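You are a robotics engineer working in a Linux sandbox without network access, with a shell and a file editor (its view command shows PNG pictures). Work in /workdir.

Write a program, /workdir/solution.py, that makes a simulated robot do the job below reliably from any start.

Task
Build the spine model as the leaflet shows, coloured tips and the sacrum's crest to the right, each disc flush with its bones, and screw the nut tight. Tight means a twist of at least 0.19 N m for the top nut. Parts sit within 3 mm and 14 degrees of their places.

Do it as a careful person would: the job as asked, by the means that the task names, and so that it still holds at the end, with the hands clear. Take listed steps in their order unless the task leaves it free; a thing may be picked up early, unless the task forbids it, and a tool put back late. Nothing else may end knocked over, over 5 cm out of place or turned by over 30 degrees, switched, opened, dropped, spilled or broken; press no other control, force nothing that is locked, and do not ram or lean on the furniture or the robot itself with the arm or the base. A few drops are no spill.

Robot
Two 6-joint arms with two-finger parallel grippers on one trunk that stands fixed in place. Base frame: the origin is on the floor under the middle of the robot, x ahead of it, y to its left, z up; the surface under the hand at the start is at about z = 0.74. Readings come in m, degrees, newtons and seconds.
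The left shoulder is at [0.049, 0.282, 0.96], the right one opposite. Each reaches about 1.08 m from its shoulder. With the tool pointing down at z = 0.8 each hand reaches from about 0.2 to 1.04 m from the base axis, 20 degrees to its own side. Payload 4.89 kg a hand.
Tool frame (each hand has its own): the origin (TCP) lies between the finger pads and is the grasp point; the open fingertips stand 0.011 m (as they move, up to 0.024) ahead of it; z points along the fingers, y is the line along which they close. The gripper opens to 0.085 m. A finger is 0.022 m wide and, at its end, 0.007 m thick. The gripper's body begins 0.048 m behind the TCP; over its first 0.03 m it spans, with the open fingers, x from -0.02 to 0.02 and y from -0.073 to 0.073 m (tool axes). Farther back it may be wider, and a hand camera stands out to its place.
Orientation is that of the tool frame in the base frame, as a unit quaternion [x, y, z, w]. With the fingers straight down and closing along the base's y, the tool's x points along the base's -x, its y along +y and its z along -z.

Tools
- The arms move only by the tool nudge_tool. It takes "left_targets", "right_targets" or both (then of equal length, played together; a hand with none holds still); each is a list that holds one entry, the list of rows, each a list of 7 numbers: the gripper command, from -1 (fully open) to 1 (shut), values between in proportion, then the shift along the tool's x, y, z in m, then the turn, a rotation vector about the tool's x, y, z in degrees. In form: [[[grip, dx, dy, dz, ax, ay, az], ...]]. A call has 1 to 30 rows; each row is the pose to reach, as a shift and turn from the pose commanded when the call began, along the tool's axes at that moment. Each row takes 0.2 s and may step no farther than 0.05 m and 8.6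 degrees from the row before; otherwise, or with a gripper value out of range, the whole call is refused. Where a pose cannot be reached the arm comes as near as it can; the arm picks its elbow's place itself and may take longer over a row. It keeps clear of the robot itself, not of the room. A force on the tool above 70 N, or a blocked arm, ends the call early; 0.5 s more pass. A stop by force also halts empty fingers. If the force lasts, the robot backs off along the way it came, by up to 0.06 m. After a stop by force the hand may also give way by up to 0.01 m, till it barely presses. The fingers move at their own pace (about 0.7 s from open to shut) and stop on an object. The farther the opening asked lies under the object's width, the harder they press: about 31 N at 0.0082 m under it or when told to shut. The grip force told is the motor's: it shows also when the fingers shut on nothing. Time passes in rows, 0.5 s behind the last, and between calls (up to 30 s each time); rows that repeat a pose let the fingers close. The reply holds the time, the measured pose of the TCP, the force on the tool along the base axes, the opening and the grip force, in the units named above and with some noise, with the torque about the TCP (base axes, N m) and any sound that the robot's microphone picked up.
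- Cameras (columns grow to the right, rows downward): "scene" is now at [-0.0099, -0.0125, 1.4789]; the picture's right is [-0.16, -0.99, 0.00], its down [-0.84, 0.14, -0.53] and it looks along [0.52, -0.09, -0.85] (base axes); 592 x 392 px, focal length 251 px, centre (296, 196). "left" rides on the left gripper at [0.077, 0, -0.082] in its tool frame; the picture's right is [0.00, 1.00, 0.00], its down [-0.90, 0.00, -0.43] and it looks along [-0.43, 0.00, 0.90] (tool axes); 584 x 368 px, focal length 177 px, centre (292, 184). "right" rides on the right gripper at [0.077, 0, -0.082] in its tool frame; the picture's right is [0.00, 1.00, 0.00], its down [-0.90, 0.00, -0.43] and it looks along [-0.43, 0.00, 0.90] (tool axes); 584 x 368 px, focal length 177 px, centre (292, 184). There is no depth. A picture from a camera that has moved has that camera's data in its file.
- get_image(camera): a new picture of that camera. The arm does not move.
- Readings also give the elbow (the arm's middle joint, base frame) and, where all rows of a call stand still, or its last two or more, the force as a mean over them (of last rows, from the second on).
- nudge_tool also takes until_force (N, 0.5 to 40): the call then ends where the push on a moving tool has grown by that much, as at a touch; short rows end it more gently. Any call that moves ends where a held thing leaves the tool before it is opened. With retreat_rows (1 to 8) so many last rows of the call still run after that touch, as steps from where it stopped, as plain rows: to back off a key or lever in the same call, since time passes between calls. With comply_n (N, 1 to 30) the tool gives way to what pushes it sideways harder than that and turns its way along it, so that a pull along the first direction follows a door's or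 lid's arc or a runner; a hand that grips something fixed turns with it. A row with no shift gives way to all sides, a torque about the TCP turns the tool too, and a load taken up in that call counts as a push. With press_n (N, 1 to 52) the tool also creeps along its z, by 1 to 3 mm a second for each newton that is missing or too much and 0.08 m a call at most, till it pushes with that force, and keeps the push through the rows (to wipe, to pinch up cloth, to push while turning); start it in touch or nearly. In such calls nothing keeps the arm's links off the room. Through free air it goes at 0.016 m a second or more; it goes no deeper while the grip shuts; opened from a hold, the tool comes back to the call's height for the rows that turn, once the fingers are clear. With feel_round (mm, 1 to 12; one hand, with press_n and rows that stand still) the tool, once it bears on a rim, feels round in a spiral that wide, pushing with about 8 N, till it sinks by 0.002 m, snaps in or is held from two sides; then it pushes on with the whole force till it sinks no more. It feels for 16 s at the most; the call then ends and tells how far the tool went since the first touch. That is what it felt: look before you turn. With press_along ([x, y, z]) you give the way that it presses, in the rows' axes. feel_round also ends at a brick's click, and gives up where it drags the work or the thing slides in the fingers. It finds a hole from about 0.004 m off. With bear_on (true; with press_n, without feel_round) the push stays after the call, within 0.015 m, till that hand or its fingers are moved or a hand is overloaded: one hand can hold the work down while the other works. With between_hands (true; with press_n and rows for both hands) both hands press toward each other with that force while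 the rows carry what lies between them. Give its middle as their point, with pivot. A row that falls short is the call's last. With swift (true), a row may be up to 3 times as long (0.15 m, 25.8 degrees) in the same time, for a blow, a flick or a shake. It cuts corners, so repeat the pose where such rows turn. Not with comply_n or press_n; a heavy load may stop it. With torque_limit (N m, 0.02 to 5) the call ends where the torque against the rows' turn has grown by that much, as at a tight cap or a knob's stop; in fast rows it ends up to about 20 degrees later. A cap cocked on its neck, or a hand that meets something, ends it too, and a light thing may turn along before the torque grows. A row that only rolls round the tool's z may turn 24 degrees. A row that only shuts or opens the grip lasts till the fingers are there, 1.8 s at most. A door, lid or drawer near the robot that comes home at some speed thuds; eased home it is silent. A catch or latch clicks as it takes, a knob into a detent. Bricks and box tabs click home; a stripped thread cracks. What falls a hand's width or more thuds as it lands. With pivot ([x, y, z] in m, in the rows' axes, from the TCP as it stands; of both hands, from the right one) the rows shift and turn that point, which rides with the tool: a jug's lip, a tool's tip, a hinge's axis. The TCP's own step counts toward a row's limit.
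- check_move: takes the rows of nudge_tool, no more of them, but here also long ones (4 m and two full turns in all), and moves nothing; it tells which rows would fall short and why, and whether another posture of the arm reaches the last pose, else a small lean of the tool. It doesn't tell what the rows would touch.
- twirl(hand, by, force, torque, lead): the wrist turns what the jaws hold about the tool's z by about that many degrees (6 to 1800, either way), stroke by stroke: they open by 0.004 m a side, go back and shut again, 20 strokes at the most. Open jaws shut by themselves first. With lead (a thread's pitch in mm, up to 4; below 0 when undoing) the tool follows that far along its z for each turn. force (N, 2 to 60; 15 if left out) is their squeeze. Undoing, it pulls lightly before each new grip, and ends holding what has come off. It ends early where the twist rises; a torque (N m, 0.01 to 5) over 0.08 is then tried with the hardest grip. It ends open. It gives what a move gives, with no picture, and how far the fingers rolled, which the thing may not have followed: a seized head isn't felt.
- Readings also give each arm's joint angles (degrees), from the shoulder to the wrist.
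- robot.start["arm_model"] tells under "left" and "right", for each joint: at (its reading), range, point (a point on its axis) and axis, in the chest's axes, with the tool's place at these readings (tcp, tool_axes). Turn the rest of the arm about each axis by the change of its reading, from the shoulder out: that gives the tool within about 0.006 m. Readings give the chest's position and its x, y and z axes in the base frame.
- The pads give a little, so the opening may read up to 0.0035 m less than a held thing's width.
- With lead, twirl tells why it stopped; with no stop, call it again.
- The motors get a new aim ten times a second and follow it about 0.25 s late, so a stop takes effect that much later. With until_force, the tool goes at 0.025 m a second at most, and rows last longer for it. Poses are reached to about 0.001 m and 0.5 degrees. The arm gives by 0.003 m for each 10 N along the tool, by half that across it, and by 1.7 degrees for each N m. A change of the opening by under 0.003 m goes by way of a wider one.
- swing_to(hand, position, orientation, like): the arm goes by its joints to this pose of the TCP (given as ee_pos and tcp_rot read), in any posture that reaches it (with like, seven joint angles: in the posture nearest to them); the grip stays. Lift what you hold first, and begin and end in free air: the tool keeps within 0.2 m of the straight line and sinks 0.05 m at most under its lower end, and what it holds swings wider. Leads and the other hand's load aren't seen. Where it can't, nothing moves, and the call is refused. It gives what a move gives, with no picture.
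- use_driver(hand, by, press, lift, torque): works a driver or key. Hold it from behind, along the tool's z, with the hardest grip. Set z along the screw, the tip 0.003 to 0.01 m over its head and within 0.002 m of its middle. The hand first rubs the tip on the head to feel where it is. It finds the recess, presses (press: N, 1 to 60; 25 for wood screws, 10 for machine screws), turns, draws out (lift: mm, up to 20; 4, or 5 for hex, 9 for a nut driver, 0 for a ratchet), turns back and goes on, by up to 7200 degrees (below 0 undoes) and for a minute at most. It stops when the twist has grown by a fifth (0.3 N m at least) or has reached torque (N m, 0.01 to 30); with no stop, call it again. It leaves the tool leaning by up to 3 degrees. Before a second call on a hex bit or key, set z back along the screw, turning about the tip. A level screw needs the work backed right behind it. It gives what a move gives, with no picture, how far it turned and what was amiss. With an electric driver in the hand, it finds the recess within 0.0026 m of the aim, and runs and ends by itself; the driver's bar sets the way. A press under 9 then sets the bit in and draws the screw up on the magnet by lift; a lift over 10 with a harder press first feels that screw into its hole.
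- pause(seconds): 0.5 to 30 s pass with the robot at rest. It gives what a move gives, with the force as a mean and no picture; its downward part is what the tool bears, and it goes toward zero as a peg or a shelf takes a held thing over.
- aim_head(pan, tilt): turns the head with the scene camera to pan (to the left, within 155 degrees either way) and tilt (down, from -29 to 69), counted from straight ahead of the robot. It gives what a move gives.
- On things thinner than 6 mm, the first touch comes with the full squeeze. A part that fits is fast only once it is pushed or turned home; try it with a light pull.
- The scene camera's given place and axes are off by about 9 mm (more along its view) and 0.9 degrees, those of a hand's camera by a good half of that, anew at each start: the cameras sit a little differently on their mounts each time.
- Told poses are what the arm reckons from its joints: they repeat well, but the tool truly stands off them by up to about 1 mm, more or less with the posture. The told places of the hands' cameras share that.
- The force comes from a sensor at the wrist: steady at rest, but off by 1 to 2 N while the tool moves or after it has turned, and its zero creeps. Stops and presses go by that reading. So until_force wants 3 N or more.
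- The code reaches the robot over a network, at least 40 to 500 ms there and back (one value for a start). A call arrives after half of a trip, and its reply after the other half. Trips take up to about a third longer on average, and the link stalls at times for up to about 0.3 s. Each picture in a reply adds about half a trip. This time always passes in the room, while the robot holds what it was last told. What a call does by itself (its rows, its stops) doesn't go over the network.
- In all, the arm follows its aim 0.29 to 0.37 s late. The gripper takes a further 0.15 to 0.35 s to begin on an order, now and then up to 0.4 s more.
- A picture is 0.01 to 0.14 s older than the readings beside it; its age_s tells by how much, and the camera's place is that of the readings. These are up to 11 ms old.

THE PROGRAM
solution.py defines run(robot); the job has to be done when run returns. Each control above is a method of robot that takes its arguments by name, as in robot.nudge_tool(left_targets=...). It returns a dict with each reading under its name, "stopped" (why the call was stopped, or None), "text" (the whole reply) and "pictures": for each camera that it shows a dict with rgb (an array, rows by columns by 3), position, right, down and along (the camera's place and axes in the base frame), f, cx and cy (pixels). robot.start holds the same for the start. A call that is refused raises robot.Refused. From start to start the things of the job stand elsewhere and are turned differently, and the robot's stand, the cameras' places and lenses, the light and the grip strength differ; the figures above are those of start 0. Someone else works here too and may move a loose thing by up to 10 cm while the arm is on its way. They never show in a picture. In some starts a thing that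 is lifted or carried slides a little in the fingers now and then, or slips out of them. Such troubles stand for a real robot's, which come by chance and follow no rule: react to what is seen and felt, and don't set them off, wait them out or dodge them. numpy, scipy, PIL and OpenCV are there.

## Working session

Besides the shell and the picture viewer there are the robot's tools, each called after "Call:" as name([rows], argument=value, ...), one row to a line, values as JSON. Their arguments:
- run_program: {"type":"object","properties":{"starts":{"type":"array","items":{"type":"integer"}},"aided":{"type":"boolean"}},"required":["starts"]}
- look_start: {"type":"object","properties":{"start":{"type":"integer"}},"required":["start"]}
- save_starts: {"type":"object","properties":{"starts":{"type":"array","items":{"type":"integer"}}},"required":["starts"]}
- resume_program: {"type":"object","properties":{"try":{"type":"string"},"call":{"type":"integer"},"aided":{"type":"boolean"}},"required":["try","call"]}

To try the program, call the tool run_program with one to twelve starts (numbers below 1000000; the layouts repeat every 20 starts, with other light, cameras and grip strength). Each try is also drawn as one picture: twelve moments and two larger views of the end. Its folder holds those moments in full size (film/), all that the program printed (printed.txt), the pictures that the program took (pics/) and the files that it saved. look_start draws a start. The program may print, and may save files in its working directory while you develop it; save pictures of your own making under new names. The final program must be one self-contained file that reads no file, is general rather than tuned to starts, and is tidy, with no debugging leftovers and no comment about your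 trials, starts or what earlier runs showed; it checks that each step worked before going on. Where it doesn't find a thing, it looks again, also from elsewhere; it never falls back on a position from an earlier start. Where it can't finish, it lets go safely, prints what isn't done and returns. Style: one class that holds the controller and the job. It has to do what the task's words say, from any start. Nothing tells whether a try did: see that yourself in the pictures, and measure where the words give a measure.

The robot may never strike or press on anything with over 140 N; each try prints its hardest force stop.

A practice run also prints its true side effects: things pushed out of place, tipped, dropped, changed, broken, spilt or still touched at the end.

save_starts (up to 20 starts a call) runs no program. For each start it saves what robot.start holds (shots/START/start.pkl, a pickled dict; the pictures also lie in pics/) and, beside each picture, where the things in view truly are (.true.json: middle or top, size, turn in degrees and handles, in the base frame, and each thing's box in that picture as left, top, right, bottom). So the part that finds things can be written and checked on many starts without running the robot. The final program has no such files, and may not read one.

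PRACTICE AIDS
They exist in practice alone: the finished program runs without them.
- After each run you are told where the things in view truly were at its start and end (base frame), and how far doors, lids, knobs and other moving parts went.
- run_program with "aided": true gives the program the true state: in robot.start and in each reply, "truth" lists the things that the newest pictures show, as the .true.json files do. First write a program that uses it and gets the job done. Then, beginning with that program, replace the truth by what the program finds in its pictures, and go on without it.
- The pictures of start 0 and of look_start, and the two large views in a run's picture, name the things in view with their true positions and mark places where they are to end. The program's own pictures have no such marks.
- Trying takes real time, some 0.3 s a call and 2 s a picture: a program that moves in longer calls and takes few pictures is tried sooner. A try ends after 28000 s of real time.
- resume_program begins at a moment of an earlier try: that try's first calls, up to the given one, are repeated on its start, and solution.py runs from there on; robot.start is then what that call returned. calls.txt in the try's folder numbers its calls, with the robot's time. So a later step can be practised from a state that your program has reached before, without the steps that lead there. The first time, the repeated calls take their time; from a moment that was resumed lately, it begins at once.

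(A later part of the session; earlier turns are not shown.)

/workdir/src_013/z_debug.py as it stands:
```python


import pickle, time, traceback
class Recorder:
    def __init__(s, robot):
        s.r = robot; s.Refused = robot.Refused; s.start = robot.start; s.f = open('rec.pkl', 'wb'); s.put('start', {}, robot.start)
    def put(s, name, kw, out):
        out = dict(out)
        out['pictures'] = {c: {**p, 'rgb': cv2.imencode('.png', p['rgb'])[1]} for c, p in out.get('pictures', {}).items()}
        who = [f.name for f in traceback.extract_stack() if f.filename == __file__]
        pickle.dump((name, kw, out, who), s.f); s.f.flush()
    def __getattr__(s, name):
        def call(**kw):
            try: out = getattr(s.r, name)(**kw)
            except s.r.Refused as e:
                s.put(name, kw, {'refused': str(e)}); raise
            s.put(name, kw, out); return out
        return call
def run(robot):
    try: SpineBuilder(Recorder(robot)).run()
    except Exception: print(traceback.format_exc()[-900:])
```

Call:
run_program(starts=[6,2,7,16], aided=true)

```text
start 6: the program ran to its end; ended at 360 s after 245 calls; force stops 0; side effects: none; picture: runs/018_start6/film.png
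truly, at the start (base frame, m): model sacrum middle [0.767, -0.003, 0.779], turned -122.0 degrees; spinal disc middle [0.517, 0.035, 0.754], turned 12.0 degrees; red-tipped vertebra middle [0.528, -0.299, 0.764], turned -90.0 degrees; spinal disc middle [0.675, -0.142, 0.754], turned 26.0 degrees; orange-tipped vertebra middle [0.616, 0.196, 0.764], turned -67.0 degrees; spinal disc middle [0.565, -0.16, 0.754], turned -80.0 degrees; yellow-tipped vertebra middle [0.75, -0.258, 0.764], turned -90.0 degrees; spinal disc middle [0.591, 0.089, 0.754], turned -9.0 degrees; green-tipped vertebra middle [0.48, 0.211, 0.764], turned 150.0 degrees; spinal disc middle [0.744, 0.194, 0.754], turned -89.0 degrees; blue-tipped vertebra middle [0.64, -0.264, 0.764], turned -90.0 degrees; top nut middle [0.732, -0.126, 0.756], turned 69.0 degrees; kneading disc middle [0.638, -0.425, 0.751], turned -90.0 degrees; kneading disc middle [0.52, -0.425, 0.751], turned -90.0 degrees; rod stand middle [0.615, -0.025, 0.884], turned -90.0 degrees; idler gear middle [0.745, -0.41, 0.75], turned -90.0 degrees
truly, at the end (base frame, m): model sacrum middle [0.851, 0.142, 0.769], turned 158.0 degrees; spinal disc middle [0.517, 0.035, 0.754], turned 12.0 degrees; red-tipped vertebra middle [0.53, -0.155, 0.764], turned 69.0 degrees; spinal disc middle [0.675, -0.142, 0.754], turned 26.0 degrees; orange-tipped vertebra middle [0.62, 0.129, 0.764], turned -39.0 degrees; spinal disc middle [0.576, -0.122, 0.754], turned -90.0 degrees; yellow-tipped vertebra middle [0.714, -0.168, 0.764], turned -101.0 degrees; spinal disc middle [0.591, 0.089, 0.754], turned -9.0 degrees; green-tipped vertebra middle [0.519, 0.132, 0.764], turned 167.0 degrees; spinal disc middle [0.744, 0.194, 0.754],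 turned -89.0 degrees; blue-tipped vertebra middle [0.625, -0.17, 0.764], turned -131.0 degrees; top nut middle [0.738, -0.112, 0.756], turned 69.0 degrees; massage knob middle [0.491, -0.64, 0.753], turned 90.0 degrees; massage knob middle [0.491, -0.58, 0.753], turned 90.0 degrees; machine housing middle [0.611, -0.61, 0.765], turned -90.0 degrees; massage knob middle [0.491, -0.52, 0.753], turned 90.0 degrees
top nut RuntimeError('the top nut does not lie as expected')

start 2: the program ran to its end; ended at 320 s after 234 calls; force stops 2, the hardest at 118 N; side effects: sp bone5 does not stay where it was left; picture: runs/018_start2/film.png
truly, at the start (base frame, m): model sacrum middle [0.651, 0.06, 0.779], turned -44.0 degrees; spinal disc middle [0.395, 0.182, 0.754], turned -45.0 degrees; red-tipped vertebra middle [0.399, -0.245, 0.764], turned 7.0 degrees; spinal disc middle [0.565, -0.11, 0.754], turned -100.0 degrees; orange-tipped vertebra middle [0.589, 0.296, 0.764], turned 116.0 degrees; spinal disc middle [0.497, -0.11, 0.754], turned 140.0 degrees; yellow-tipped vertebra middle [0.66, -0.158, 0.764], turned 14.0 degrees; spinal disc middle [0.534, 0.153, 0.754], turned 12.0 degrees; green-tipped vertebra middle [0.391, 0.293, 0.764], turned -166.0 degrees; spinal disc middle [0.696, 0.242, 0.754], turned -44.0 degrees; blue-tipped vertebra middle [0.54, -0.214, 0.764], turned -90.0 degrees; top nut middle [0.648, -0.061, 0.756], turned -36.0 degrees; kneading disc middle [0.538, -0.375, 0.751], turned -90.0 degrees; idler gear middle [0.645, -0.36, 0.75], turned -90.0 degrees; kneading disc middle [0.42, -0.375, 0.751], turned -90.0 degrees; drive gear middle [0.65, -0.45, 0.761], turned -90.0 degrees
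truly, at the end (base frame, m): model sacrum middle [0.74, 0.027, 0.767], turned -14.0 degrees; spinal disc middle [0.409, 0.196, 0.754], turned -45.0 degrees; spinal disc middle [0.599, -0.096, 0.754], turned -100.0 degrees; orange-tipped vertebra middle [0.605, 0.244, 0.764], turned -86.0 degrees; spinal disc middle [0.549, 0.168, 0.754], turned 12.0 degrees; green-tipped vertebra middle [0.423, 0.304, 0.764], turned 161.0 degrees; spinal disc middle [0.71, 0.259, 0.754], turned -44.0 degrees; top nut middle [0.664, -0.045, 0.756], turned -36.0 degrees; rod stand middle [0.533, 0.042, 0.884], turned -89.0 degrees; spine kit board middle [0.553, 0.042, 0.75], turned -89.0 degrees; idler gear middle [0.645, -0.36, 0.75], turned -90.0 degrees; kneading disc middle [0.538, -0.375, 0.751], turned -90.0 degrees; spine leaflet middle [0.871, 0.117, 0.873], turned -97.0 degrees; kneading disc middle [0.42, -0.375, 0.751], turned -90.0 degrees; drive gear middle [0.65, -0.45, 0.761], turned -90.0 degrees
red vertebra RuntimeError('no clear way for the arm')
green vertebra RuntimeError('no clear way for the arm')
blue vertebra RuntimeError('stopped in row 1 (right hand): the force on the tool passed its limit at 91 N (the readings are from after the stop); the commanded pose is now the measured one')
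ngs are from after the stop); the commanded pose is now the measured one

During handling of the above exception, another exception occurred:

Traceback (most recent call last):
  File "solution.py", line 1445, in run
    try: X(Recorder(robot)).run()
         ~~~~~~~~~~~~~~~~~~~~~~^^
  File "solution.py", line 1442, in run
    print(shape.name, repr(e)); s.let_go(.085); s.rise()
                                ~~~~~~~~^^^^^^
  File "solution.py", line 1202, in let_go
    self.set_grip(opening)
    ~~~~~~~~~~~~~^^^^^^^^^
  File "solution.py", line 816, in set_grip
    self.follow([self.tool])
    ~~~~~~~~~~~^^^^^^^^^^^^^
  File "solution.py", line 804, in follow
    raise RuntimeError(stop or "the arm fell short")
RuntimeError: stopped in row 1 (right hand): the force on the tool passed its limit at 118 N (the readings are from after the stop); the commanded pose is now the measured one

start 7: the program ran to its end; ended at 358 s after 328 calls; force stops 0; side effects: none; picture: runs/018_start7/film.png
truly, at the start (base frame, m): model sacrum middle [0.635, 0.107, 0.779], turned -90.0 degrees; spinal disc middle [0.39, 0.114, 0.754], turned -78.0 degrees; red-tipped vertebra middle [0.415, -0.281, 0.764], turned 38.0 degrees; spinal disc middle [0.549, -0.145, 0.754], turned 178.0 degrees; orange-tipped vertebra middle [0.552, 0.19, 0.764], turned 86.0 degrees; spinal disc middle [0.465, -0.16, 0.754], turned -80.0 degrees; yellow-tipped vertebra middle [0.671, -0.302, 0.764], turned -79.0 degrees; spinal disc middle [0.5, 0.098, 0.754], turned 123.0 degrees; green-tipped vertebra middle [0.406, 0.229, 0.764], turned 87.0 degrees; spinal disc middle [0.635, 0.292, 0.75], turned -71.0 degrees; blue-tipped vertebra middle [0.54, -0.264, 0.764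], turned -90.0 degrees; top nut middle [0.623, -0.098, 0.756], turned 112.0 degrees; idler gear middle [0.645, -0.41, 0.75], turned -90.0 degrees; rod stand middle [0.515, -0.025, 0.884], turned -90.0 degrees; kneading disc middle [0.538, -0.425, 0.751], turned -90.0 degrees; spine kit board middle [0.535, -0.025, 0.75], turned -90.0 degrees
truly, at the end (base frame, m): model sacrum middle [0.698, 0.117, 0.771], turned 125.0 degrees; spinal disc middle [0.39, 0.114, 0.754], turned -78.0 degrees; red-tipped vertebra middle [0.422, -0.275, 0.764], turned 39.0 degrees; spinal disc middle [0.549, -0.145, 0.754], turned 178.0 degrees; orange-tipped vertebra middle [0.526, 0.074, 0.778], turned 117.0 degrees; spinal disc middle [0.465, -0.16, 0.754], turned -80.0 degrees; yellow-tipped vertebra middle [0.639, -0.162, 0.764], turned -110.0 degrees; spinal disc middle [0.5, 0.098, 0.754], turned 123.0 degrees; green-tipped vertebra middle [0.406, 0.235, 0.764], turned 87.0 degrees; spinal disc middle [0.635, 0.292, 0.75], turned -71.0 degrees; blue-tipped vertebra middle [0.5, -0.155, 0.767], turned -23.0 degrees; top nut middle [0.623, -0.098, 0.756], turned 112.0 degrees; massage knob middle [0.391, -0.64, 0.753], turned 90.0 degrees; machine housing middle [0.511, -0.61, 0.765], turned -90.0 degrees; massage knob middle [0.391, -0.58, 0.753], turned 90.0 degrees; massage knob middle [0.391, -0.52, 0.753], turned 90.0 degrees
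red vertebra RuntimeError('no clear way for the arm')
green vertebra RuntimeError('no clear way for the arm')
top nut RuntimeError('the hand met something on its way down to the top nut')

start 16: the program ran to its end; ended at 440 s after 285 calls; force stops 0; side effects: sp bone1 on the floor; sp bone1 was dropped, not set down; sp sacrum was dropped, not set down; picture: runs/018_start16/film.png
truly, at the start (base frame, m): model sacrum middle [0.668, 0.102, 0.779], turned -13.0 degrees; spinal disc middle [0.458, 0.069, 0.754], turned -174.0 degrees; red-tipped vertebra middle [0.431, -0.054, 0.764], turned -9.0 degrees; spinal disc middle [0.624, -0.163, 0.754], turned 76.0 degrees; orange-tipped vertebra middle [0.608, 0.231, 0.764], turned 179.0 degrees; spinal disc middle [0.505, -0.232, 0.754], turned 90.0 degrees; yellow-tipped vertebra middle [0.713, -0.235, 0.764], turned -176.0 degrees; spinal disc middle [0.575, 0.116, 0.754], turned -51.0 degrees; green-tipped vertebra middle [0.492, 0.225, 0.764], turned 79.0 degrees; spinal disc middle [0.745, 0.151, 0.754], turned 73.0 degrees; blue-tipped vertebra middle [0.59, -0.264, 0.764], turned -90.0 degrees; top nut middle [0.73, -0.087, 0.756], turned -13.0 degrees; kneading disc middle [0.588, -0.425, 0.751], turned -90.0 degrees; kneading disc middle [0.47, -0.425, 0.751], turned -90.0 degrees; idler gear middle [0.695, -0.41, 0.75], turned -90.0 degrees; massage knob middle [0.441, -0.52, 0.753], turned 90.0 degrees
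truly, at the end (base frame, m): model sacrum middle [0.799, 0.001, 0.77], turned 136.0 degrees; spinal disc middle [0.458, 0.069, 0.754], turned -174.0 degrees; red-tipped vertebra middle [0.273, -0.041, 0.038], turned 101.0 degrees; spinal disc middle [0.624, -0.163, 0.754], turned 76.0 degrees; orange-tipped vertebra middle [0.612, 0.116, 0.768], turned 67.0 degrees; spinal disc middle [0.503, -0.232, 0.754], turned 89.0 degrees; yellow-tipped vertebra middle [0.568, -0.131, 0.766], turned -179.0 degrees; spinal disc middle [0.57, 0.114, 0.754], turned -48.0 degrees; green-tipped vertebra middle [0.497, 0.225, 0.764], turned 73.0 degrees; spinal disc middle [0.745, 0.151, 0.754], turned 73.0 degrees; blue-tipped vertebra middle [0.537, -0.223, 0.769], turned -162.0 degrees; top nut middle [0.731, -0.088, 0.756], turned -5.0 degrees; massage knob middle [0.441, -0.64, 0.753], turned 90.0 degrees; massage knob middle [0.441, -0.58, 0.753], turned 90.0 degrees; machine housing middle [0.562, -0.61, 0.765], turned -90.0 degrees; massage knob middle [0.441, -0.52, 0.753], turned 90.0 degrees
yellow vertebra RuntimeError('stopped in row 3 (right hand): the arm was blocked (forearm on something outside); the commanded pose is now the measured one')
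green vertebra RuntimeError('no clear way for the arm')
```

```bash
cd /workdir && ls && wc -l src/*.py && cat dev/build.sh && cat src/a_geometry.py src/b_shapes.py
```

```text
dev
pics
runs
shots
solution.py
src
src_013
start0
tab.py
  113 src/a_geometry.py
  280 src/b_shapes.py
  183 src/c_vision.py
  154 src/d_search.py
  670 src/e_builder.py
   21 src/z_debug.py
 1421 total
#!/bin/bash
cd /workdir; cat src/[a-y]_*.py > dev/spine.py
if [ "$1" = final ]; then cp dev/spine.py solution.py; fi
if [ "$1" = debug ]; then cat dev/spine.py src/z_debug.py > solution.py; fi
"""Builds the lower spine model on its rod stand and tightens the top nut.

Things are found by their colours and then measured by fitting their outlines to the hand cameras'
pictures.  Poses are 4 x 4 matrices in metres; the shapes are written down in millimetres.
"""
from contextlib import suppress
from functools import lru_cache
from itertools import islice, product
from types import SimpleNamespace as Record

import cv2
import numpy as np
from scipy.spatial import ConvexHull, cKDTree
from scipy.spatial.transform import Rotation

MM = 0.001
UP = np.array([0.0, 0.0, 1.0])


# ---------------------------------------------------------------------------------- geometry

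def shift(*offset):
    pose = np.eye(4)
    pose[:3, 3] = np.ravel(offset)
    return pose


def spin(degrees):
    """The turn by a rotation vector."""
    pose = np.eye(4)
    pose[:3, :3] = cv2.Rodrigues(np.radians(np.array(degrees, float)))[0]
    return pose


def turn(axis, degrees):
    return spin(np.eye(3)["xyz".index(axis)] * degrees)


def turn_of(pose):
    return Rotation.from_matrix(pose[:3, :3]).as_rotvec(degrees=True)


def at(pose, position):
    """The same orientation at another position."""
    pose = pose.copy()
    pose[:3, 3] = position
    return pose


def inverse(pose):
    return np.linalg.inv(pose)


def apply(pose, points):
    return points @ pose[:3, :3].T + pose[:3, 3]


def length(vectors):
    return np.linalg.norm(vectors, axis=-1)


def tilt_of(pose):
    return np.degrees(np.arccos(np.clip(pose[2, 2], -1, 1)))


def yaw_of(pose):
    return np.degrees(np.arctan2(pose[1, 0] - pose[0, 1], pose[0, 0] + pose[1, 1]))


def levelled(pose, height):
    return at(turn("z", yaw_of(pose)), [pose[0, 3], pose[1, 3], height])


def apart(first, second):
    """How far two hand poses differ, heights aside, in metres."""
    return length((first - second)[:2, 3]) + 0.1 * length((first - second)[:3, :3].ravel())


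def paced(poses):
    """Thins a dense row of poses out to steps that the arm takes in one row each."""
    poses = np.array(poses)
    steps = np.diff(poses, axis=0)
    turns = np.degrees(length(steps[:, :3, :3].reshape(-1, 9)) / np.sqrt(2))
    sizes = np.maximum(length(steps[:, :3, 3]) / 0.047, turns / 8.3)
    if sizes.sum() < 0.01:
        return []
    kept, run = [], 0.0
    for pose, size in zip(poses, sizes):
        if run + size > 1:
            kept.append(pose)
            run = 0.0
        run += size
    return kept + [poses[-1]] * 2


def grid(*axes):
    return np.stack(np.meshgrid(*axes, indexing="ij"), -1).astype(float)


def points_of(*axes):
    return grid(*axes).reshape(-1, len(axes))


def box_round(points):
    return np.array([points.min(0), points.max(0)])


def box_gap(boxes, points):
    """The least distance from any point to any box, below zero inside."""
    beyond = np.maximum(boxes[:, :1] - points, points - boxes[:, 1:])
    return (length(beyond.clip(0)) + beyond.max(-1).clip(None, 0)).min(initial=1.0)


# ------------------------------------------------------------------------------ arms and hands

SIDES = {"left": 1, "right": -1}
SHOULDER = np.array([0.06, 0.42, 0.96])
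UPPER_ARM, FOREARM, WRIST_OFFSET, WRIST_LINK, HAND_LENGTH = 0.425, 0.392, 0.134, 0.1, 0.242
JOINT_RANGES = np.array([[-165, -90, 14, -60, 20, -170], [165, 107, 158, 268, 160, 170]])
DOWN = np.diag([-1.0, 1.0, -1.0, 1.0])
PARKED = {"left": at(DOWN, [0.53, 0.58, 1.15]), "right": at(DOWN, [0.45, -0.72, 1.15])}
WIDE_OPEN = 0.085
LENS = np.array([0.077, 0.0, -0.082])
CAMERA = shift(0.080, 0, -0.100) @ turn("y", -25.5)
CAMERA_BOX = np.array([[[-13, -13, -13], [13, 13, 13]]]) * MM


def leaning(heading, lean):
    """Fingers down, then swung towards the heading by the lean, which brings the camera on top."""
    return turn("z", heading + 180) @ turn("y", lean) @ DOWN


def fingertip(width):
    """How far the fingertips stand ahead of the tool's origin at an opening."""
    return np.sqrt(0.05715 ** 2 - (width / 2 - 0.0049) ** 2) - 0.0327


@lru_cache(None)
def hand_boxes(width):
    tip, y = fingertip(width) / MM, width / 2 / MM
    finger = np.array([[[-11, y, tip - 38], [11, y + 7, tip]],
                       [[-8, y, tip - 38], [8, y + 13, tip - 8]],
                       [[-20, y, -74], [20, y + 16, tip - 38]],
                       [[-14, y, -100], [14, y + 31, tip - 45]]])
    body = [[[-20, -38, -74], [20, 38, -48]], [[-30, -38, -100], [30, 38, -74]],
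            [[-38, -38, -200], [38, 38, -100]], [[-57, -40, -122], [-30, 40, -84]],
            [[37, -13, -125], [66, 13, -103]]]
    return np.sort(np.r_[finger, finger * [1, -1, 1], body], axis=1) * MM


@lru_cache(None)
def hand_corners(width):
    return np.concatenate([points_of(*np.linspace(*box, 3).T) for box in hand_boxes(width)])


def mirrored(hand, pose):
    flip = np.diag([1.0, SIDES[hand], 1.0, 1.0])
    return flip @ pose @ flip


def joints_for(hand, tool, slack=0):
    """Joint angles of the elbow-up posture, or None where the pose is out of range."""
    tool = mirrored(hand, tool)
    x, y, z = tool[:3, 3] - HAND_LENGTH * tool[:3, 2] - SHOULDER
    radius = np.hypot(x, y)
    if radius < 1.4 * WRIST_OFFSET:
        return None
    pan = -np.arctan2(y, x) - np.arcsin(WRIST_OFFSET / radius)
    rest = turn("z", np.degrees(pan)) @ tool @ DOWN
    pitch = np.arctan2(rest[0, 2], rest[2, 2])
    x = np.sqrt(radius ** 2 - WRIST_OFFSET ** 2) - WRIST_LINK * np.cos(pitch)
    z += WRIST_LINK * np.sin(pitch)
    bend = (x * x + z * z - UPPER_ARM ** 2 - FOREARM ** 2) / (2 * UPPER_ARM * FOREARM)
    elbow = np.arccos(np.clip(bend, -1, 1))
    lift = np.arctan2(x, z) - np.arctan2(FOREARM * np.sin(elbow), UPPER_ARM + FOREARM * bend)
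    joints = np.degrees([pan, lift, elbow, lift + elbow - pitch, np.arccos(rest[1, 2].clip(-1, 1)),
                         np.arctan2(rest[1, 0], rest[1, 1])])
    beyond = np.maximum(JOINT_RANGES[0] - joints, joints - JOINT_RANGES[1])
    return joints if beyond.max() < slack else None


def posture(hand, joints):
    """The tool's pose and the axes of the links, as pairs of end points."""
    pan, lift, elbow, pitch, swivel, roll = joints
    plane = at(turn("z", -pan), SHOULDER)
    across = plane[:3, 1]
    upper, fore, link = ((plane @ turn("y", angle))[:3, 2]
                         for angle in (lift, lift + elbow, lift + elbow - pitch + 90))
    bend = SHOULDER + UPPER_ARM * upper
    first = bend + FOREARM * fore
    second = first - WRIST_OFFSET * across
    third = second + WRIST_LINK * link
    tool = plane @ turn("y", lift + elbow - pitch) @ turn("x", swivel - 90) @ turn("z", roll) @ DOWN
    along = tool[:3, 2]
    links = np.array([[SHOULDER - 0.138 * across, bend - 0.138 * across], [bend, first],
                      [first + 0.025 * across, second], [second - 0.025 * link, third],
                      [third - 0.025 * along, third + 0.08 * along]])
    return mirrored(hand, at(tool, third + HAND_LENGTH * along)), links * [1, SIDES[hand], 1]


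def lifted(hand, pose, height):
    """The pose raised straight towards a height, as far as the arm reaches."""
    while pose[2, 3] < height - MM:
        higher = shift(UP * min(0.02, height - pose[2, 3])) @ pose
        if joints_for(hand, higher) is None:
            break
        pose = higher
    return pose


def sweep(hand, start, goal, straight):
    """Poses at evenly changing joint angles, if wanted with their positions on the straight line."""
    joints = [joints_for(hand, pose, slack=180) for pose in (start, goal)]
    poses = np.array([posture(hand, angles)[0] for angles in np.linspace(*joints, 80)])
    if straight:
        poses[:, :3, 3] = np.linspace(start[:3, 3], goal[:3, 3], 80)
    return poses


@lru_cache(None)
def parked_arm(hand):
    """Points round the arm that waits while the other one works."""
    links = posture(hand, joints_for(hand, PARKED[hand]))[1]
    centres = [*np.linspace(links[:, 0], links[:, 1], 8).reshape(-1, 3), PARKED[hand][:3, 3] + UP * 0.06]
    return np.concatenate([ball(centre, 0.09) for centre in centres])


def link_gap(links, points):
    spans = links[:, 1:] - links[:, :1]
    arms = points - links[:, :1]
    share = ((arms * spans).sum(-1) / (spans ** 2).sum(-1)).clip(0, 1)
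    return length(arms - share[..., None] * spans).min(initial=1.0) - 0.055


# ------------------------------------------------------------------------------------ shapes
# A part's origin is the middle of its hole's lower end; its x axis points to the tip or crest.

def ball(centre, radii, count=40):
    index = np.arange(count) + 0.5
    z = 1 - 2 * index / count
    across = np.sqrt(1 - z * z)
    return centre + np.c_[across * np.cos(2.4 * index), across * np.sin(2.4 * index), z] * radii


def bar(start, end, radius):
    return np.r_[ball(start, radius), ball(end, radius)]


def oval(z, a, b, x=0.0, front=2.0, back=None, count=40):
    angle = np.arange(count) * 2 * np.pi / count
    cos, sin = np.cos(angle), np.sin(angle)
    power = 2 / np.where(cos > 0, back or front, front)
    return np.c_[x + a * np.sign(cos) * abs(cos) ** power, b * np.sign(sin) * abs(sin) ** power,
                 np.full(count, z)]


def oblong(z, a, b, x=0.0, y=0.0, cuts=1):
    corners = np.array([[a, -b], [a, b], [-a, b], [-a, -b], [a, -b]], float) + [x, y]
    sides = [np.linspace(p, q, cuts, endpoint=False) for p, q in zip(corners, corners[1:])]
    return np.c_[np.concatenate(sides), np.full(4 * cuts, z)]


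def loft(rings):
    return [np.r_[lower, upper] for lower, upper in zip(rings, rings[1:])]


def blade(profile, half):
    return np.array([[x, y, z] for x, z in profile for y in (-half, half)], float)


def make_shape(name, layers, marks, **facts):
    """Each layer holds (colour, convex piece) that share an outline; marks are (colour, loop)."""
    vertices = []

    def enter(colour, points):
        first = sum(map(len, vertices))
        vertices.append(points * MM)
        return Record(colour=colour, index=np.arange(first, first + len(points)))

    layers = [[enter(*piece) for piece in layer] for layer in layers]
    marks = [enter(*mark) for mark in marks]
    return Record(name=name, layers=layers, marks=marks, vertices=np.concatenate(vertices), **facts)


def make_part(name, pieces, height, hole, grips, yaws=(0,), rests=()):
    """Adds the skin's points, and probes by colour; the last piece is the one to look out for.

    Yaws are the right turns on the rod, rests the ways it may lie other than upright."""
    low, high = box_round(np.concatenate([piece for _, piece in pieces]))
    lattice = points_of(*(np.arange(a + 0.1, b, 1.5) for a, b in zip(low, high)))
    faces = [ConvexHull(piece).equations for _, piece in pieces]
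    depths = np.array([-(lattice @ face[:, :3].T + face[:, 3]).max(1) for face in faces])
    depth, paint = depths.max(0), np.array([colour for colour, _ in pieces])[depths.argmax(0)]
    skin = lattice[(depth > -0.3) & (depth < 1.2)]
    skin = skin[np.unique(skin // 4, axis=0, return_index=True)[1]] * MM
    chance = np.random.default_rng(0)
    probes = {colour: chance.permutation(lattice[(paint == colour) & (abs(depth - 2) < 1)])[:60] * MM
              for colour, _ in pieces}
    marks = [("hole", hole + [0, 0, height]), ("hole", hole[::-1])]
    return make_shape(name, [pieces], marks, height=height * MM, skin=skin, probes=probes,
                      cue=pieces[-1][0], boxes=np.array([[low, high]]) * MM, grips=grips, yaws=yaws,
                      rests=rests)


def grip(centre, width, heading, lean, depth, off=0.0, cost=0.0, slope=0.0):
    """A way to hold a part: its centre lies `depth` behind the fingertips and `off` the pads' middle."""
    tool = shift(np.array(centre) * MM) @ turn("y", -slope) @ leaning(heading, lean)
    tool = tool @ shift(off * MM, 0, depth * MM - fingertip(width * MM))
    return Record(tool=tool, width=width * MM, centre=np.array(centre) * MM, lean=lean, cost=cost)


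SQUARE_HOLE = oblong(0, 4.16, 4.16)


def vertebra(colour, a, b, x, span):
    body = loft([oval(z, a * f, b * f, x, 2.2, 2.62)
                 for z, f in [(0, 1), (2.6, 1.05), (13, 0.93), (23.4, 1.05), (26, 1)]])
    side = [bar([-3, 13.8, 15.6], [10.4, 13.8, 15.6], 5), bar([10.4, 13.8, 15.6], [20, 0, 13], 5.1),
            bar([6, 15, 16.3], [9.9, span, 17.2], 3.7), ball([9.9, span, 17.2], 4.6),
            ball([13.9, 15, 21.6], [5.4, 4, 9.4]), ball([18.2, 8.9, 7.4], [4.7, 3.5, 6.1])]
    arch = side + [piece * [1, -1, 1] for piece in side]
    arch.append(blade([(19, 7.1), (32.9, 5), (32.9, 18.6), (19, 19.4)], 2.7))
    tip = blade([(32.9, 3.4), (44, 3.4), (47, 6.1), (47, 15), (43, 17.8), (32.9, 19.4)], 3.5)
    behind = [x + a, 0, 0]
    pieces = [("bone", piece) for piece in body + [piece + behind for piece in arch]]
    grips = [grip([x, 0, 16], 2.03 * b, 0, lean, 9) for lean in (48, 25, 0, -20)]
    grips += [grip([x, 0, z], 2.03 * b, 180, lean, 8, cost=0.5)
              for lean, z in [(51, 21), (25, 18), (0, 16), (-25, 16)]]
    return make_part(colour + " vertebra", pieces + [(colour, tip + behind)], 26, SQUARE_HOLE, grips)


def disc(colour):
    rings = [oval(z, 16.55 - inset, 23.15 - inset, 0, 2.25)
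             for z, inset in [(0, 0.95), (1.5, 0), (8.5, 0), (10, 0.95)]]
    grips = [grip([0, 0, 5], width, heading, lean, depth, off, cost)
             for heading, width, cost in [(90, 33, 0), (-90, 33, 0), (0, 46, 2), (180, 46, 2)]
             for lean, depth, off in [(48, 2.7, 8), (25, 2.1, 6), (0, 4, 0), (-25, 2.1, -6)]]
    return make_part(colour + " disc", [(colour, np.concatenate(rings))], 10, SQUARE_HOLE, grips,
                     yaws=(0, 180))


def sacrum():
    sections = [(0, 13.4, 16.1, 1.9), (14, 13.1, 23.8, 2.7), (28, 13.7, 31.2, 3.4),
                (40, 16, 42.7, 3.3), (45, 18.7, 47.4, 4.4), (53.2, 19.8, 50.2, 2.6),
                (60, 17.3, 42, 0.6)]
    body = loft([oval(*section, 2.08, 2.16) for section in sections])
    crest = blade([(8, 5.4), (20.1, 7.2), (32.2, 29.2), (32.5, 47.5), (26.4, 52.7), (14, 51.6)], 3.5)
    grips = [grip([8.3, 0, 36], 48, heading, lean, 10, slope=5)
             for heading, lean in product((90, -90), (48, 25, 0, -25))]
    grips += [grip([x, 0, z], 7, 180, lean, 0, cost=2)
              for x, z, lean in [(31, 34, 48), (33.5, 31, 25), (35, 24, 0)]]
    return make_part("sacrum", [("bone", piece) for piece in body + [crest]], 60, SQUARE_HOLE, grips)


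def top_nut():
    collar = np.r_[oval(0, 8, 8), oval(4, 8, 8)]
    wheel = np.concatenate([oval(z, r, r) for z, r in [(4, 12), (5, 12.7), (14, 12.7), (15, 12)]])
    grips = [grip([0, 0, 10], 25.6, heading, lean, 4 - abs(lean) / 15)
             for heading, lean in product(range(0, 360, 45), (0, 25, -25))]
    return make_part("top nut", [("brass", collar), ("brass", wheel)], 15, oval(0, 3.2, 3.2), grips,
                     yaws=range(0, 360, 90))


def rod_stand():
    """Its origin lies under the rod, with the x axis to the right as seen from the label."""
    plate = np.concatenate([oblong(z, 74.8 - inset, 55 - inset, 12)
                            for z, inset in [(0, 2), (2.3, 0), (15.7, 0), (18, 2)]])
    rod = loft([oblong(z, 3.95, 3.95) for z in np.linspace(18, 252, 6)])
    rod.append(np.concatenate([oval(z, r, r) for z, r in [(252, 2.8), (269, 2.8), (270, 1.8)]]))
    skin = [oblong(z, 4, 4) for z in np.linspace(18, 270, 64)] + [oblong(17, 75, 55, 12, cuts=30)]
    skin.append(points_of(np.arange(-53, 80, 10), np.arange(-45, 50, 10), [18]))
    probes = {"white": oblong(18, 68, 45, 12, cuts=12) * MM, "mat": oblong(0, 90, 70, 12, cuts=12) * MM}
    return make_shape("stand", [[("white", plate)], [("any", piece) for piece in rod]],
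                      [("any", oblong(18.3, 37.6, 8.9, 12, -40))], skin=np.concatenate(skin) * MM,
                      probes=probes, cue="white", rests=(),
                      boxes=np.array([box_round(plate), box_round(np.concatenate(rod))]) * MM)


TABLE_HEIGHT, BOARD_THICKNESS, BOARD_HALF = 0.74, 0.009, np.array([0.17, 0.3])
PLATE_TOP, SQUARE_TOP, ROD_TOP = 0.018, 0.252, 0.27
BOARD = make_shape("board", [], [("mat", oblong(-1.6, *BOARD_HALF / MM, cuts=20))])
BOARD_PEG = np.concatenate([oblong(z, 4, 4, 100, 140) for z in (4, 8, 12)]) * MM
STAND = rod_stand()
SACRUM, TEAL_DISC, NUT = sacrum(), disc("teal"), top_nut()
LEAFLET = [SACRUM,
           TEAL_DISC, vertebra("red", 16.85, 25.1, -1.7, 42.4),
           disc("red"), vertebra("orange", 16.4, 23.95, -4.7, 39.6),
           TEAL_DISC, vertebra("yellow", 16.0, 22.85, -5.6, 43.8),
           TEAL_DISC, vertebra("green", 15.3, 21.9, -3.7, 37.9),
           TEAL_DISC, vertebra("blue", 14.8, 20.4, 0.3, 33.6),
           NUT]
```

```bash
cd /workdir && cat src/c_vision.py src/d_search.py
```

```text
# ------------------------------------------------------------------------------------ vision

# Hue and its spread in degrees, least and most saturation.
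PAINTS = {"mat": (150, 25, 0.11, 0.25), "teal": (188, 12, 0.3, 0.6), "bone": (48, 22, 0.13, 0.33),
          "brass": (45, 10, 0.58, 1), "red": (3, 10, 0.42, 1), "orange": (27, 8, 0.5, 1),
          "yellow": (51, 8, 0.5, 1), "green": (131, 15, 0.4, 1), "blue": (220, 12, 0.45, 1),
          "white": (0, 1000, 0, 0.05)}
MAT_TINT = np.array([0.856, 1.0, 0.93])


def likeness(rgb, colour):
    """How well white-balanced pixels match a paint, from 0 to 1."""
    hue, spread, least, most = PAINTS[colour]
    h, s, v = cv2.split(cv2.cvtColor(np.maximum(rgb, 0), cv2.COLOR_RGB2HSV))
    off = (((h - hue + 180) % 360 - 180) / spread) ** 4
    off += (np.maximum(least - s, 0) / (0.3 * least + 1e-6)) ** 2
    off += (np.maximum(s - most, 0) / 0.06) ** 2
    return np.exp(-np.minimum(off, 30)) * np.clip(v / 15 - 1, 0, 1)


def eye(view):
    return view.told @ view.mount.pose


def project(view, points):
    """Pixels and camera coordinates of points in the base frame."""
    seen = apply(inverse(eye(view)), points)
    return seen[..., :2] / np.maximum(seen[..., 2:], MM) * view.focal + view.centre, seen


def sample(image, pixels, kind=cv2.INTER_LINEAR):
    return cv2.remap(image, np.float32(pixels), None, kind)


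def framed(view, pixels, margin=4):
    rows, columns = view.rgb.shape[:2]
    return ((pixels > margin) & (pixels < [columns - 1 - margin, rows - 1 - margin])).all(-1)


def unhidden(view, points, thing=None):
    """Which points no box of the view's screens hides: the hand's, and other things' than this one."""
    free = np.ones(len(points), bool)
    for shape, pose, boxes in view.screens:
        if thing and shape is thing.shape and length((thing.pose - pose)[:3, 3]) < 0.03:
            continue
        origin = apply(inverse(pose), eye(view)[:3, 3])
        rays = apply(inverse(pose), points) - origin + 1e-9
        steps = (boxes - origin)[:, :, None] / rays
        enter, leave = steps.min(1).max(-1), steps.max(1).min(-1)
        free &= ~((0 < enter) & (enter < leave) & ((leave if shape else enter) < 1)).any(0)
    return free


def outline(view, thing, coarse=False):
    """Points of the thing's visible outline and marks, with their normals in the picture.

    A coarse outline keeps to the first layer."""
    shape, spacing = thing.shape, 6.0 if thing.shape is BOARD else 2.0
    points = apply(thing.pose, shape.vertices)
    pixels, seen = project(view, points)
    ahead = seen[:, 2] > 0.02
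    if not (ahead & framed(view, pixels)).any():
        return None
    found = []
    for layer in shape.layers[:1 if coarse else None] + [shape.marks]:
        loops = []
        for piece in layer:
            index = piece.index
            if layer is shape.marks:
                a, b, c = seen[index[np.arange(3) * len(index) // 3]]
                normal = np.cross(b - a, c - a)
                if -normal @ a > (0.4 if piece.colour == "hole" else 0) * length(normal) * length(a):
                    loops.append((piece.colour, index[::-1]))
            elif ahead[index].all():
                hull = cv2.convexHull(np.float32(pixels[index]), returnPoints=False)
                loops.append((piece.colour, index[hull[:, 0]]))
        if not loops:
            continue
        first = np.concatenate([loop for _, loop in loops])
        second = np.concatenate([np.roll(loop, -1) for _, loop in loops])
        colours = np.concatenate([[colour] * len(loop) for colour, loop in loops])
        sides = pixels[second] - pixels[first]
        sizes = length(sides) * (ahead[first] & ahead[second])
        ends = np.cumsum(sizes)
        marks = np.arange(spacing / 2, ends[-1], spacing)
        side = np.searchsorted(ends, marks)
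        share = 1 - ((ends[side] - marks) / sizes[side])[:, None]
        first, second = first[side], second[side]
        spots = pixels[first] + sides[side] * share
        normals = sides[side, ::-1] / sizes[side, None] * [1, -1]
        share = share * seen[first, 2:] / (share * seen[first, 2:] + (1 - share) * seen[second, 2:])
        places = points[first] * (1 - share) + points[second] * share
        keep = framed(view, spots)
        if layer is not shape.marks and keep.any():
            corner = spots[keep].min(0) - 4
            mask = np.zeros(np.int32((spots[keep].max(0) + 4 - corner) * 3)[::-1], np.uint8)
            for _, loop in loops:
                cv2.fillConvexPoly(mask, np.int32((pixels[loop] - corner) * 48), 1, shift=4)
            for step in (0.5, 2.5):
                column, row = np.int32((spots + normals * step - corner)[keep] * 3 + 0.5).T
                keep[keep] = mask[row, column] == 0
        keep[keep] = unhidden(view, places[keep], thing)
        found.append((places[keep], spots[keep], normals[keep], colours[side][keep]))
    if sum(len(places) for places, *_ in found) < 8:
        return None
    places, spots, normals, colours = map(np.concatenate, zip(*found))
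    return Record(places=places, spots=spots, normals=normals, colours=colours)


def find_edges(view, line, reach):
    """The offset in pixels from each outline point to the best edge near it, and its weight."""
    steps = np.arange(-reach - 2, reach + 2.01, 0.25)
    across = line.spots[:, None] + line.normals[:, None] * steps[:, None]
    along = line.normals[:, None, ::-1] * [1, -1]
    profile = sum(sample(view.rgb, across + along * k, cv2.INTER_CUBIC) for k in (-0.7, 0, 0.7)) / 3
    bright = profile.max(2)
    contrast = length(profile[:, 10:-4] - profile[:, 4:-10]) / (bright[:, 7:-7] + 30)
    suits = np.ones_like(contrast)
    for colour in set(line.colours) - {"any"}:
        rows = line.colours == colour
        if colour == "hole":
            suits[rows] = abs(3 - 3 * bright[rows, :-14] / (bright[rows, 14:].clip(0) + 1)).clip(0, 1)
        else:
            like = likeness(profile[rows], colour)
            suits[rows] = (0.3 + 0.7 * like[:, :-14]) * (1 - 0.6 * like[:, 14:])
    peaks = (contrast[:, 1:-1] >= contrast[:, 2:]) & (contrast[:, 1:-1] >= contrast[:, :-2])
    merit = (contrast ** 2 / (contrast ** 2 + 0.12 ** 2) * suits)[:, 1:-1] * peaks
    steps = steps[8:-8]
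    best = (merit * np.sqrt(contrast[:, 1:-1]) * np.exp(-0.5 * (steps / reach) ** 2)).argmax(1)
    rows = np.arange(len(best))
    before, peak, after = (contrast[rows, best + k] for k in range(3))
    fine = np.clip((before - after) / np.minimum(before - 2 * peak + after, -1e-9), -1, 1)
    return steps[best] + fine / 8, merit[rows, best]


def fit(views, freedoms, reaches=(4, 3, 2, 1.5, 1.5)):
    """Moves things and camera mounts till the outlines meet the edges in the pictures.

    Each freedom is (thing or mount, how far it may be off in mm and degrees): along and about the
    base's axes for a thing, the camera's for a mount."""
    stiffness = 1 / np.concatenate([np.array(spread, float) for _, spread in freedoms]) ** 2
    moved = np.zeros(len(stiffness))
    slots = {id(item): np.arange(6 * k, 6 * k + 6) for k, (item, _) in enumerate(freedoms)}
    things = [item for item, _ in freedoms if hasattr(item, "shape")]
    for reach in reaches:
        matrix, pull = np.diag(stiffness), -stiffness * moved
        for view, thing in product(views, things):
            line = outline(view, thing, coarse=reach > 4)
            if line is None:
                continue
            offsets, weights = find_edges(view, line, reach)
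            weights = weights / (1 + (4 * offsets / reach) ** 2) / 0.7 ** 2
            seen = project(view, line.places)[1]
            slope = np.c_[line.normals, -(line.normals * seen[:, :2]).sum(1) / seen[:, 2]]
            slope *= view.focal / seen[:, 2:]
            blocks = [(thing, slope @ eye(view)[:3, :3].T, line.places - thing.pose[:3, 3])]
            if id(view.mount) in slots:
                blocks.append((view.mount, -slope, seen))
            rates = np.hstack([np.c_[g * MM, np.radians(np.cross(arm, g))] for _, g, arm in blocks])
            slot = np.concatenate([slots[id(item)] for item, _, _ in blocks])
            matrix[np.ix_(slot, slot)] += rates.T * weights @ rates
            pull[slot] += rates.T @ (weights * offsets)
        change = np.linalg.solve(matrix, pull)
        moved += change
        for item, _ in freedoms:
            step = change[slots[id(item)]]
            item.pose = at(spin(step[3:]) @ item.pose, item.pose[:3, 3] + step[:3] * MM)


def support(views, thing):
    """How much of the thing's outline and hole lies on edges, and how many points of it are seen."""
    rim, hole = [], []
    for view in views:
        line = outline(view, thing)
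        if line is not None:
            offsets, weights = find_edges(view, line, 3)
            votes = np.minimum(weights * 2, 1) * np.exp(-(offsets / 1.2) ** 2)
            rim.extend(votes[line.colours != "hole"])
            hole.extend(votes[line.colours == "hole"])
    weight = 0.3 * len(rim) / max(len(hole), 8)
    return (sum(rim) + weight * sum(hole)) / max(len(rim) + weight * len(hole), 1), len(rim)


def thing_at(shape, pose):
    return Record(shape=shape, pose=pose)


def read_at(view, image, points):
    """An image's values where points show in the view, and which of them the hand leaves in sight."""
    pixels, seen = project(view, points)
    shown = sample(view.sight, pixels) * (seen[..., 2] > 0.02)
    return sample(image, pixels) * shown, shown


def painted(views, colour, points):
    """How well points match a paint, on average over the views that show them."""
    total, count = 0.0, 0.3
    for view in views:
        if colour not in view.maps:
            view.maps[colour] = likeness(cv2.GaussianBlur(view.rgb, (0, 0), 0.7), colour)
        values, shown = read_at(view, view.maps[colour], points)
        total, count = total + values, count + shown
    return np.float32(total / count)


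def paint_match(views, shape, poses):
    """How well the shape's colours show at each of many poses."""
    scores = [painted(views, colour, probes @ poses[:, :3, :3].swapaxes(1, 2) + poses[:, None, :3, 3])
              for colour, probes in shape.probes.items()]
    return np.prod([score.mean(1) for score in scores], axis=0) ** (1 / len(scores))


def develop(view):
    view.rgb = np.float32(view.raw * (1.0 if view.mount.gain is None else view.mount.gain))
    view.maps = {}


def balance(views, board=None):
    """Sets one camera's white balance by the mat, or without a board by the table's brightest parts."""
    if board:
        points = apply(board.pose, grid(*(np.arange(0.03 - half, half - 0.03, 0.01) for half in BOARD_HALF), [0]))
    else:
        points = grid(np.arange(0.2, 1, 0.01), np.arange(-0.7, 0.7, 0.01), [TABLE_HEIGHT])
    colours = []
    for view in views:
        channels = [read_at(view, channel, points[:, :, 0]) for channel in cv2.split(cv2.blur(np.float32(view.raw), (3, 3)))]
        colours.extend(np.stack([values[shown > 0.99] + 1 for values, shown in channels], 1))
    if not colours:
        return
    colours = np.array(colours)
    if not board:
        colours = colours[colours.min(1) >= np.percentile(colours.min(1), 88)]
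    for view in views:
        view.mount.gain = (MAT_TINT if board else 1) / np.median(colours / colours[:, 1:2], axis=0)
        develop(view)


def overlap(part, other):
    """Whether the middle of one thing lies well inside the other."""
    middle = apply(inverse(other.pose) @ part.pose, part.shape.skin.mean(0))
    return length(middle - other.shape.skin.mean(0)) < 0.02


def find_board(views):
    """The pose at which the green mat fills most of the board's oblong, and that share."""
    step, best = 0.005, (0.0, None)
    plan = grid(np.arange(0, 1.2, step), np.arange(-0.9, 0.9, step), [TABLE_HEIGHT + BOARD_THICKNESS])
    for yaw in range(-24, 25, 3):
        points = apply(turn("z", yaw), plan[:, :, 0])
        cover = cv2.blur(painted(views, "mat", points), np.int32(2 * BOARD_HALF[::-1] / step))
        cover = cv2.GaussianBlur(cover, (0, 0), 2)
        peak = np.unravel_index(cover.argmax(), cover.shape)
        if cover[peak] > best[0]:
            best = cover[peak], at(turn("z", yaw), points[peak])
    return best


def find_leaflet(views, board, aside):
    """Points on a leaflet that leans behind the board: on the plane where the views' print agrees."""
    greys = [np.log(view.rgb.mean(2) + 5) for view in views]
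    prints = [np.tanh(8 * (cv2.GaussianBlur(grey, (0, 0), 1.2) - cv2.GaussianBlur(grey, (0, 0), 3)))
              for grey in greys]

    def agreement(pose, half):
        patch = apply(pose, grid([0], np.arange(-half, half, 0.004), np.arange(0.01, 0.2, 0.004))[0])
        seen = [read_at(view, image, patch)[0] for view, image in zip(views, prints)]
        return (sum(seen) ** 2 - sum(image ** 2 for image in seen)).sum()

    planes = (board.pose @ shift(x, aside, -BOARD_THICKNESS) @ turn("z", yaw) @ turn("y", 25)
              for x, yaw in product(np.arange(0.16, 0.31, 0.004), range(-15, 16, 3)))
    plane = max(planes, key=lambda pose: agreement(pose, 0.11))
    plane = max((plane @ shift(0, y, 0) for y in np.arange(-0.15, 0.15, 0.01)), key=lambda pose: agreement(pose, 0.2))
    return apply(plane, points_of([0], np.linspace(-0.24, 0.24, 33), np.arange(0, 0.3, 0.014)))


def spot(views, shape, board, rests, least=0.4):
    """Rough poses of the shape: one for each likely blob of its telling colour."""
    step, chance = 0.003, np.random.default_rng(0)
    cue = shape.probes[shape.cue]
    middle, size = cue.mean(0), cue.std(0)[:2].mean() / step
    plan = apply(board.pose, grid(np.arange(-0.3, 0.33, step), np.arange(-0.55, 0.45, step), [0])[:, :, 0])
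    for rest in rests:
        points = plan + UP * (apply(rest, middle)[2] - apply(rest, shape.vertices)[:, 2].min())
        cover = painted(views, shape.cue, points)
        blobs = cv2.GaussianBlur(cover, (0, 0), size) - cv2.GaussianBlur(cover, (0, 0), 2.5 * size)
        peaks = (blobs == cv2.dilate(blobs, np.ones((9, 9)))) & (blobs > 0.06)
        for place in points[peaks][np.argsort(-blobs[peaks])[:8]]:
            poses = np.array([at(turn("z", yaw) @ rest, place) for yaw in range(0, 360, 10)])
            for scale in (1, 1, 0.7, 0.5, 0.3, 0):
                scores = paint_match(views, shape, poses @ shift(-middle))
                best = poses[scores.argmax()]
                if scores.max() < 0.25:
                    break
                noise = chance.normal(size=(120, 6)) * scale * [4, 4, 2, 4, 4, 8]
                noise[0] = 0
                poses = np.array([at(spin(n[3:]) @ best, best[:3, 3] + n[:3] * MM) for n in noise])
            if scores.max() > least:
                yield best @ shift(-middle)


FREE = (5, 5, 5, 10, 10, 10)
FLAT = (8, 8, 0.1, 0.05, 0.05, 10)
UNTILTED = (2, 2, 1, 0.02, 0.02, 2)


def floor_under(board, points):
    on_board = (abs(apply(inverse(board.pose), points)[:, :2]) < BOARD_HALF + MM).all(1)
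    return board.pose[2, 3] - BOARD_THICKNESS * ~on_board


def measure(views, shape, rough, board):
    """Fits the shape from a rough pose, both lying flat and tilted, and keeps the likelier fit."""
    flat = levelled(rough, floor_under(board, rough[None, :3, 3])[0])
    middle = shift(shape.probes[shape.cue].mean(0))
    tries = [(flat, FLAT)] if tilt_of(rough) < 40 else []
    if shape in (SACRUM, STAND):
        tries.append((flat @ middle @ turn("z", 180) @ inverse(middle), FLAT))
    fits = []

    def attempt(pose, spread):
        thing = thing_at(shape, pose)
        fit(views, [(thing, spread)], (8, 8, 6, 5, 5, 2, 1.5) if shape is STAND else (5, 4, 3, 3, 2, 1.5))
        points = apply(thing.pose, shape.vertices)
        floor = floor_under(board, points)
        sunk = max(floor.min() - points[:, 2].min() - MM, 0)
        doubt = 0 if spread is FLAT else 0.03 if np.ptp(floor) else 0.08
        thing.score = support(views, thing)[0] - doubt - 30 * sunk
        fits.append(thing)

    for pose, spread in tries:
        attempt(pose, spread)
    if shape is not STAND:
        for pose in [rough] + [thing.pose for thing in fits]:
            attempt(pose, FREE)
    return max(fits, key=lambda thing: thing.score)
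```

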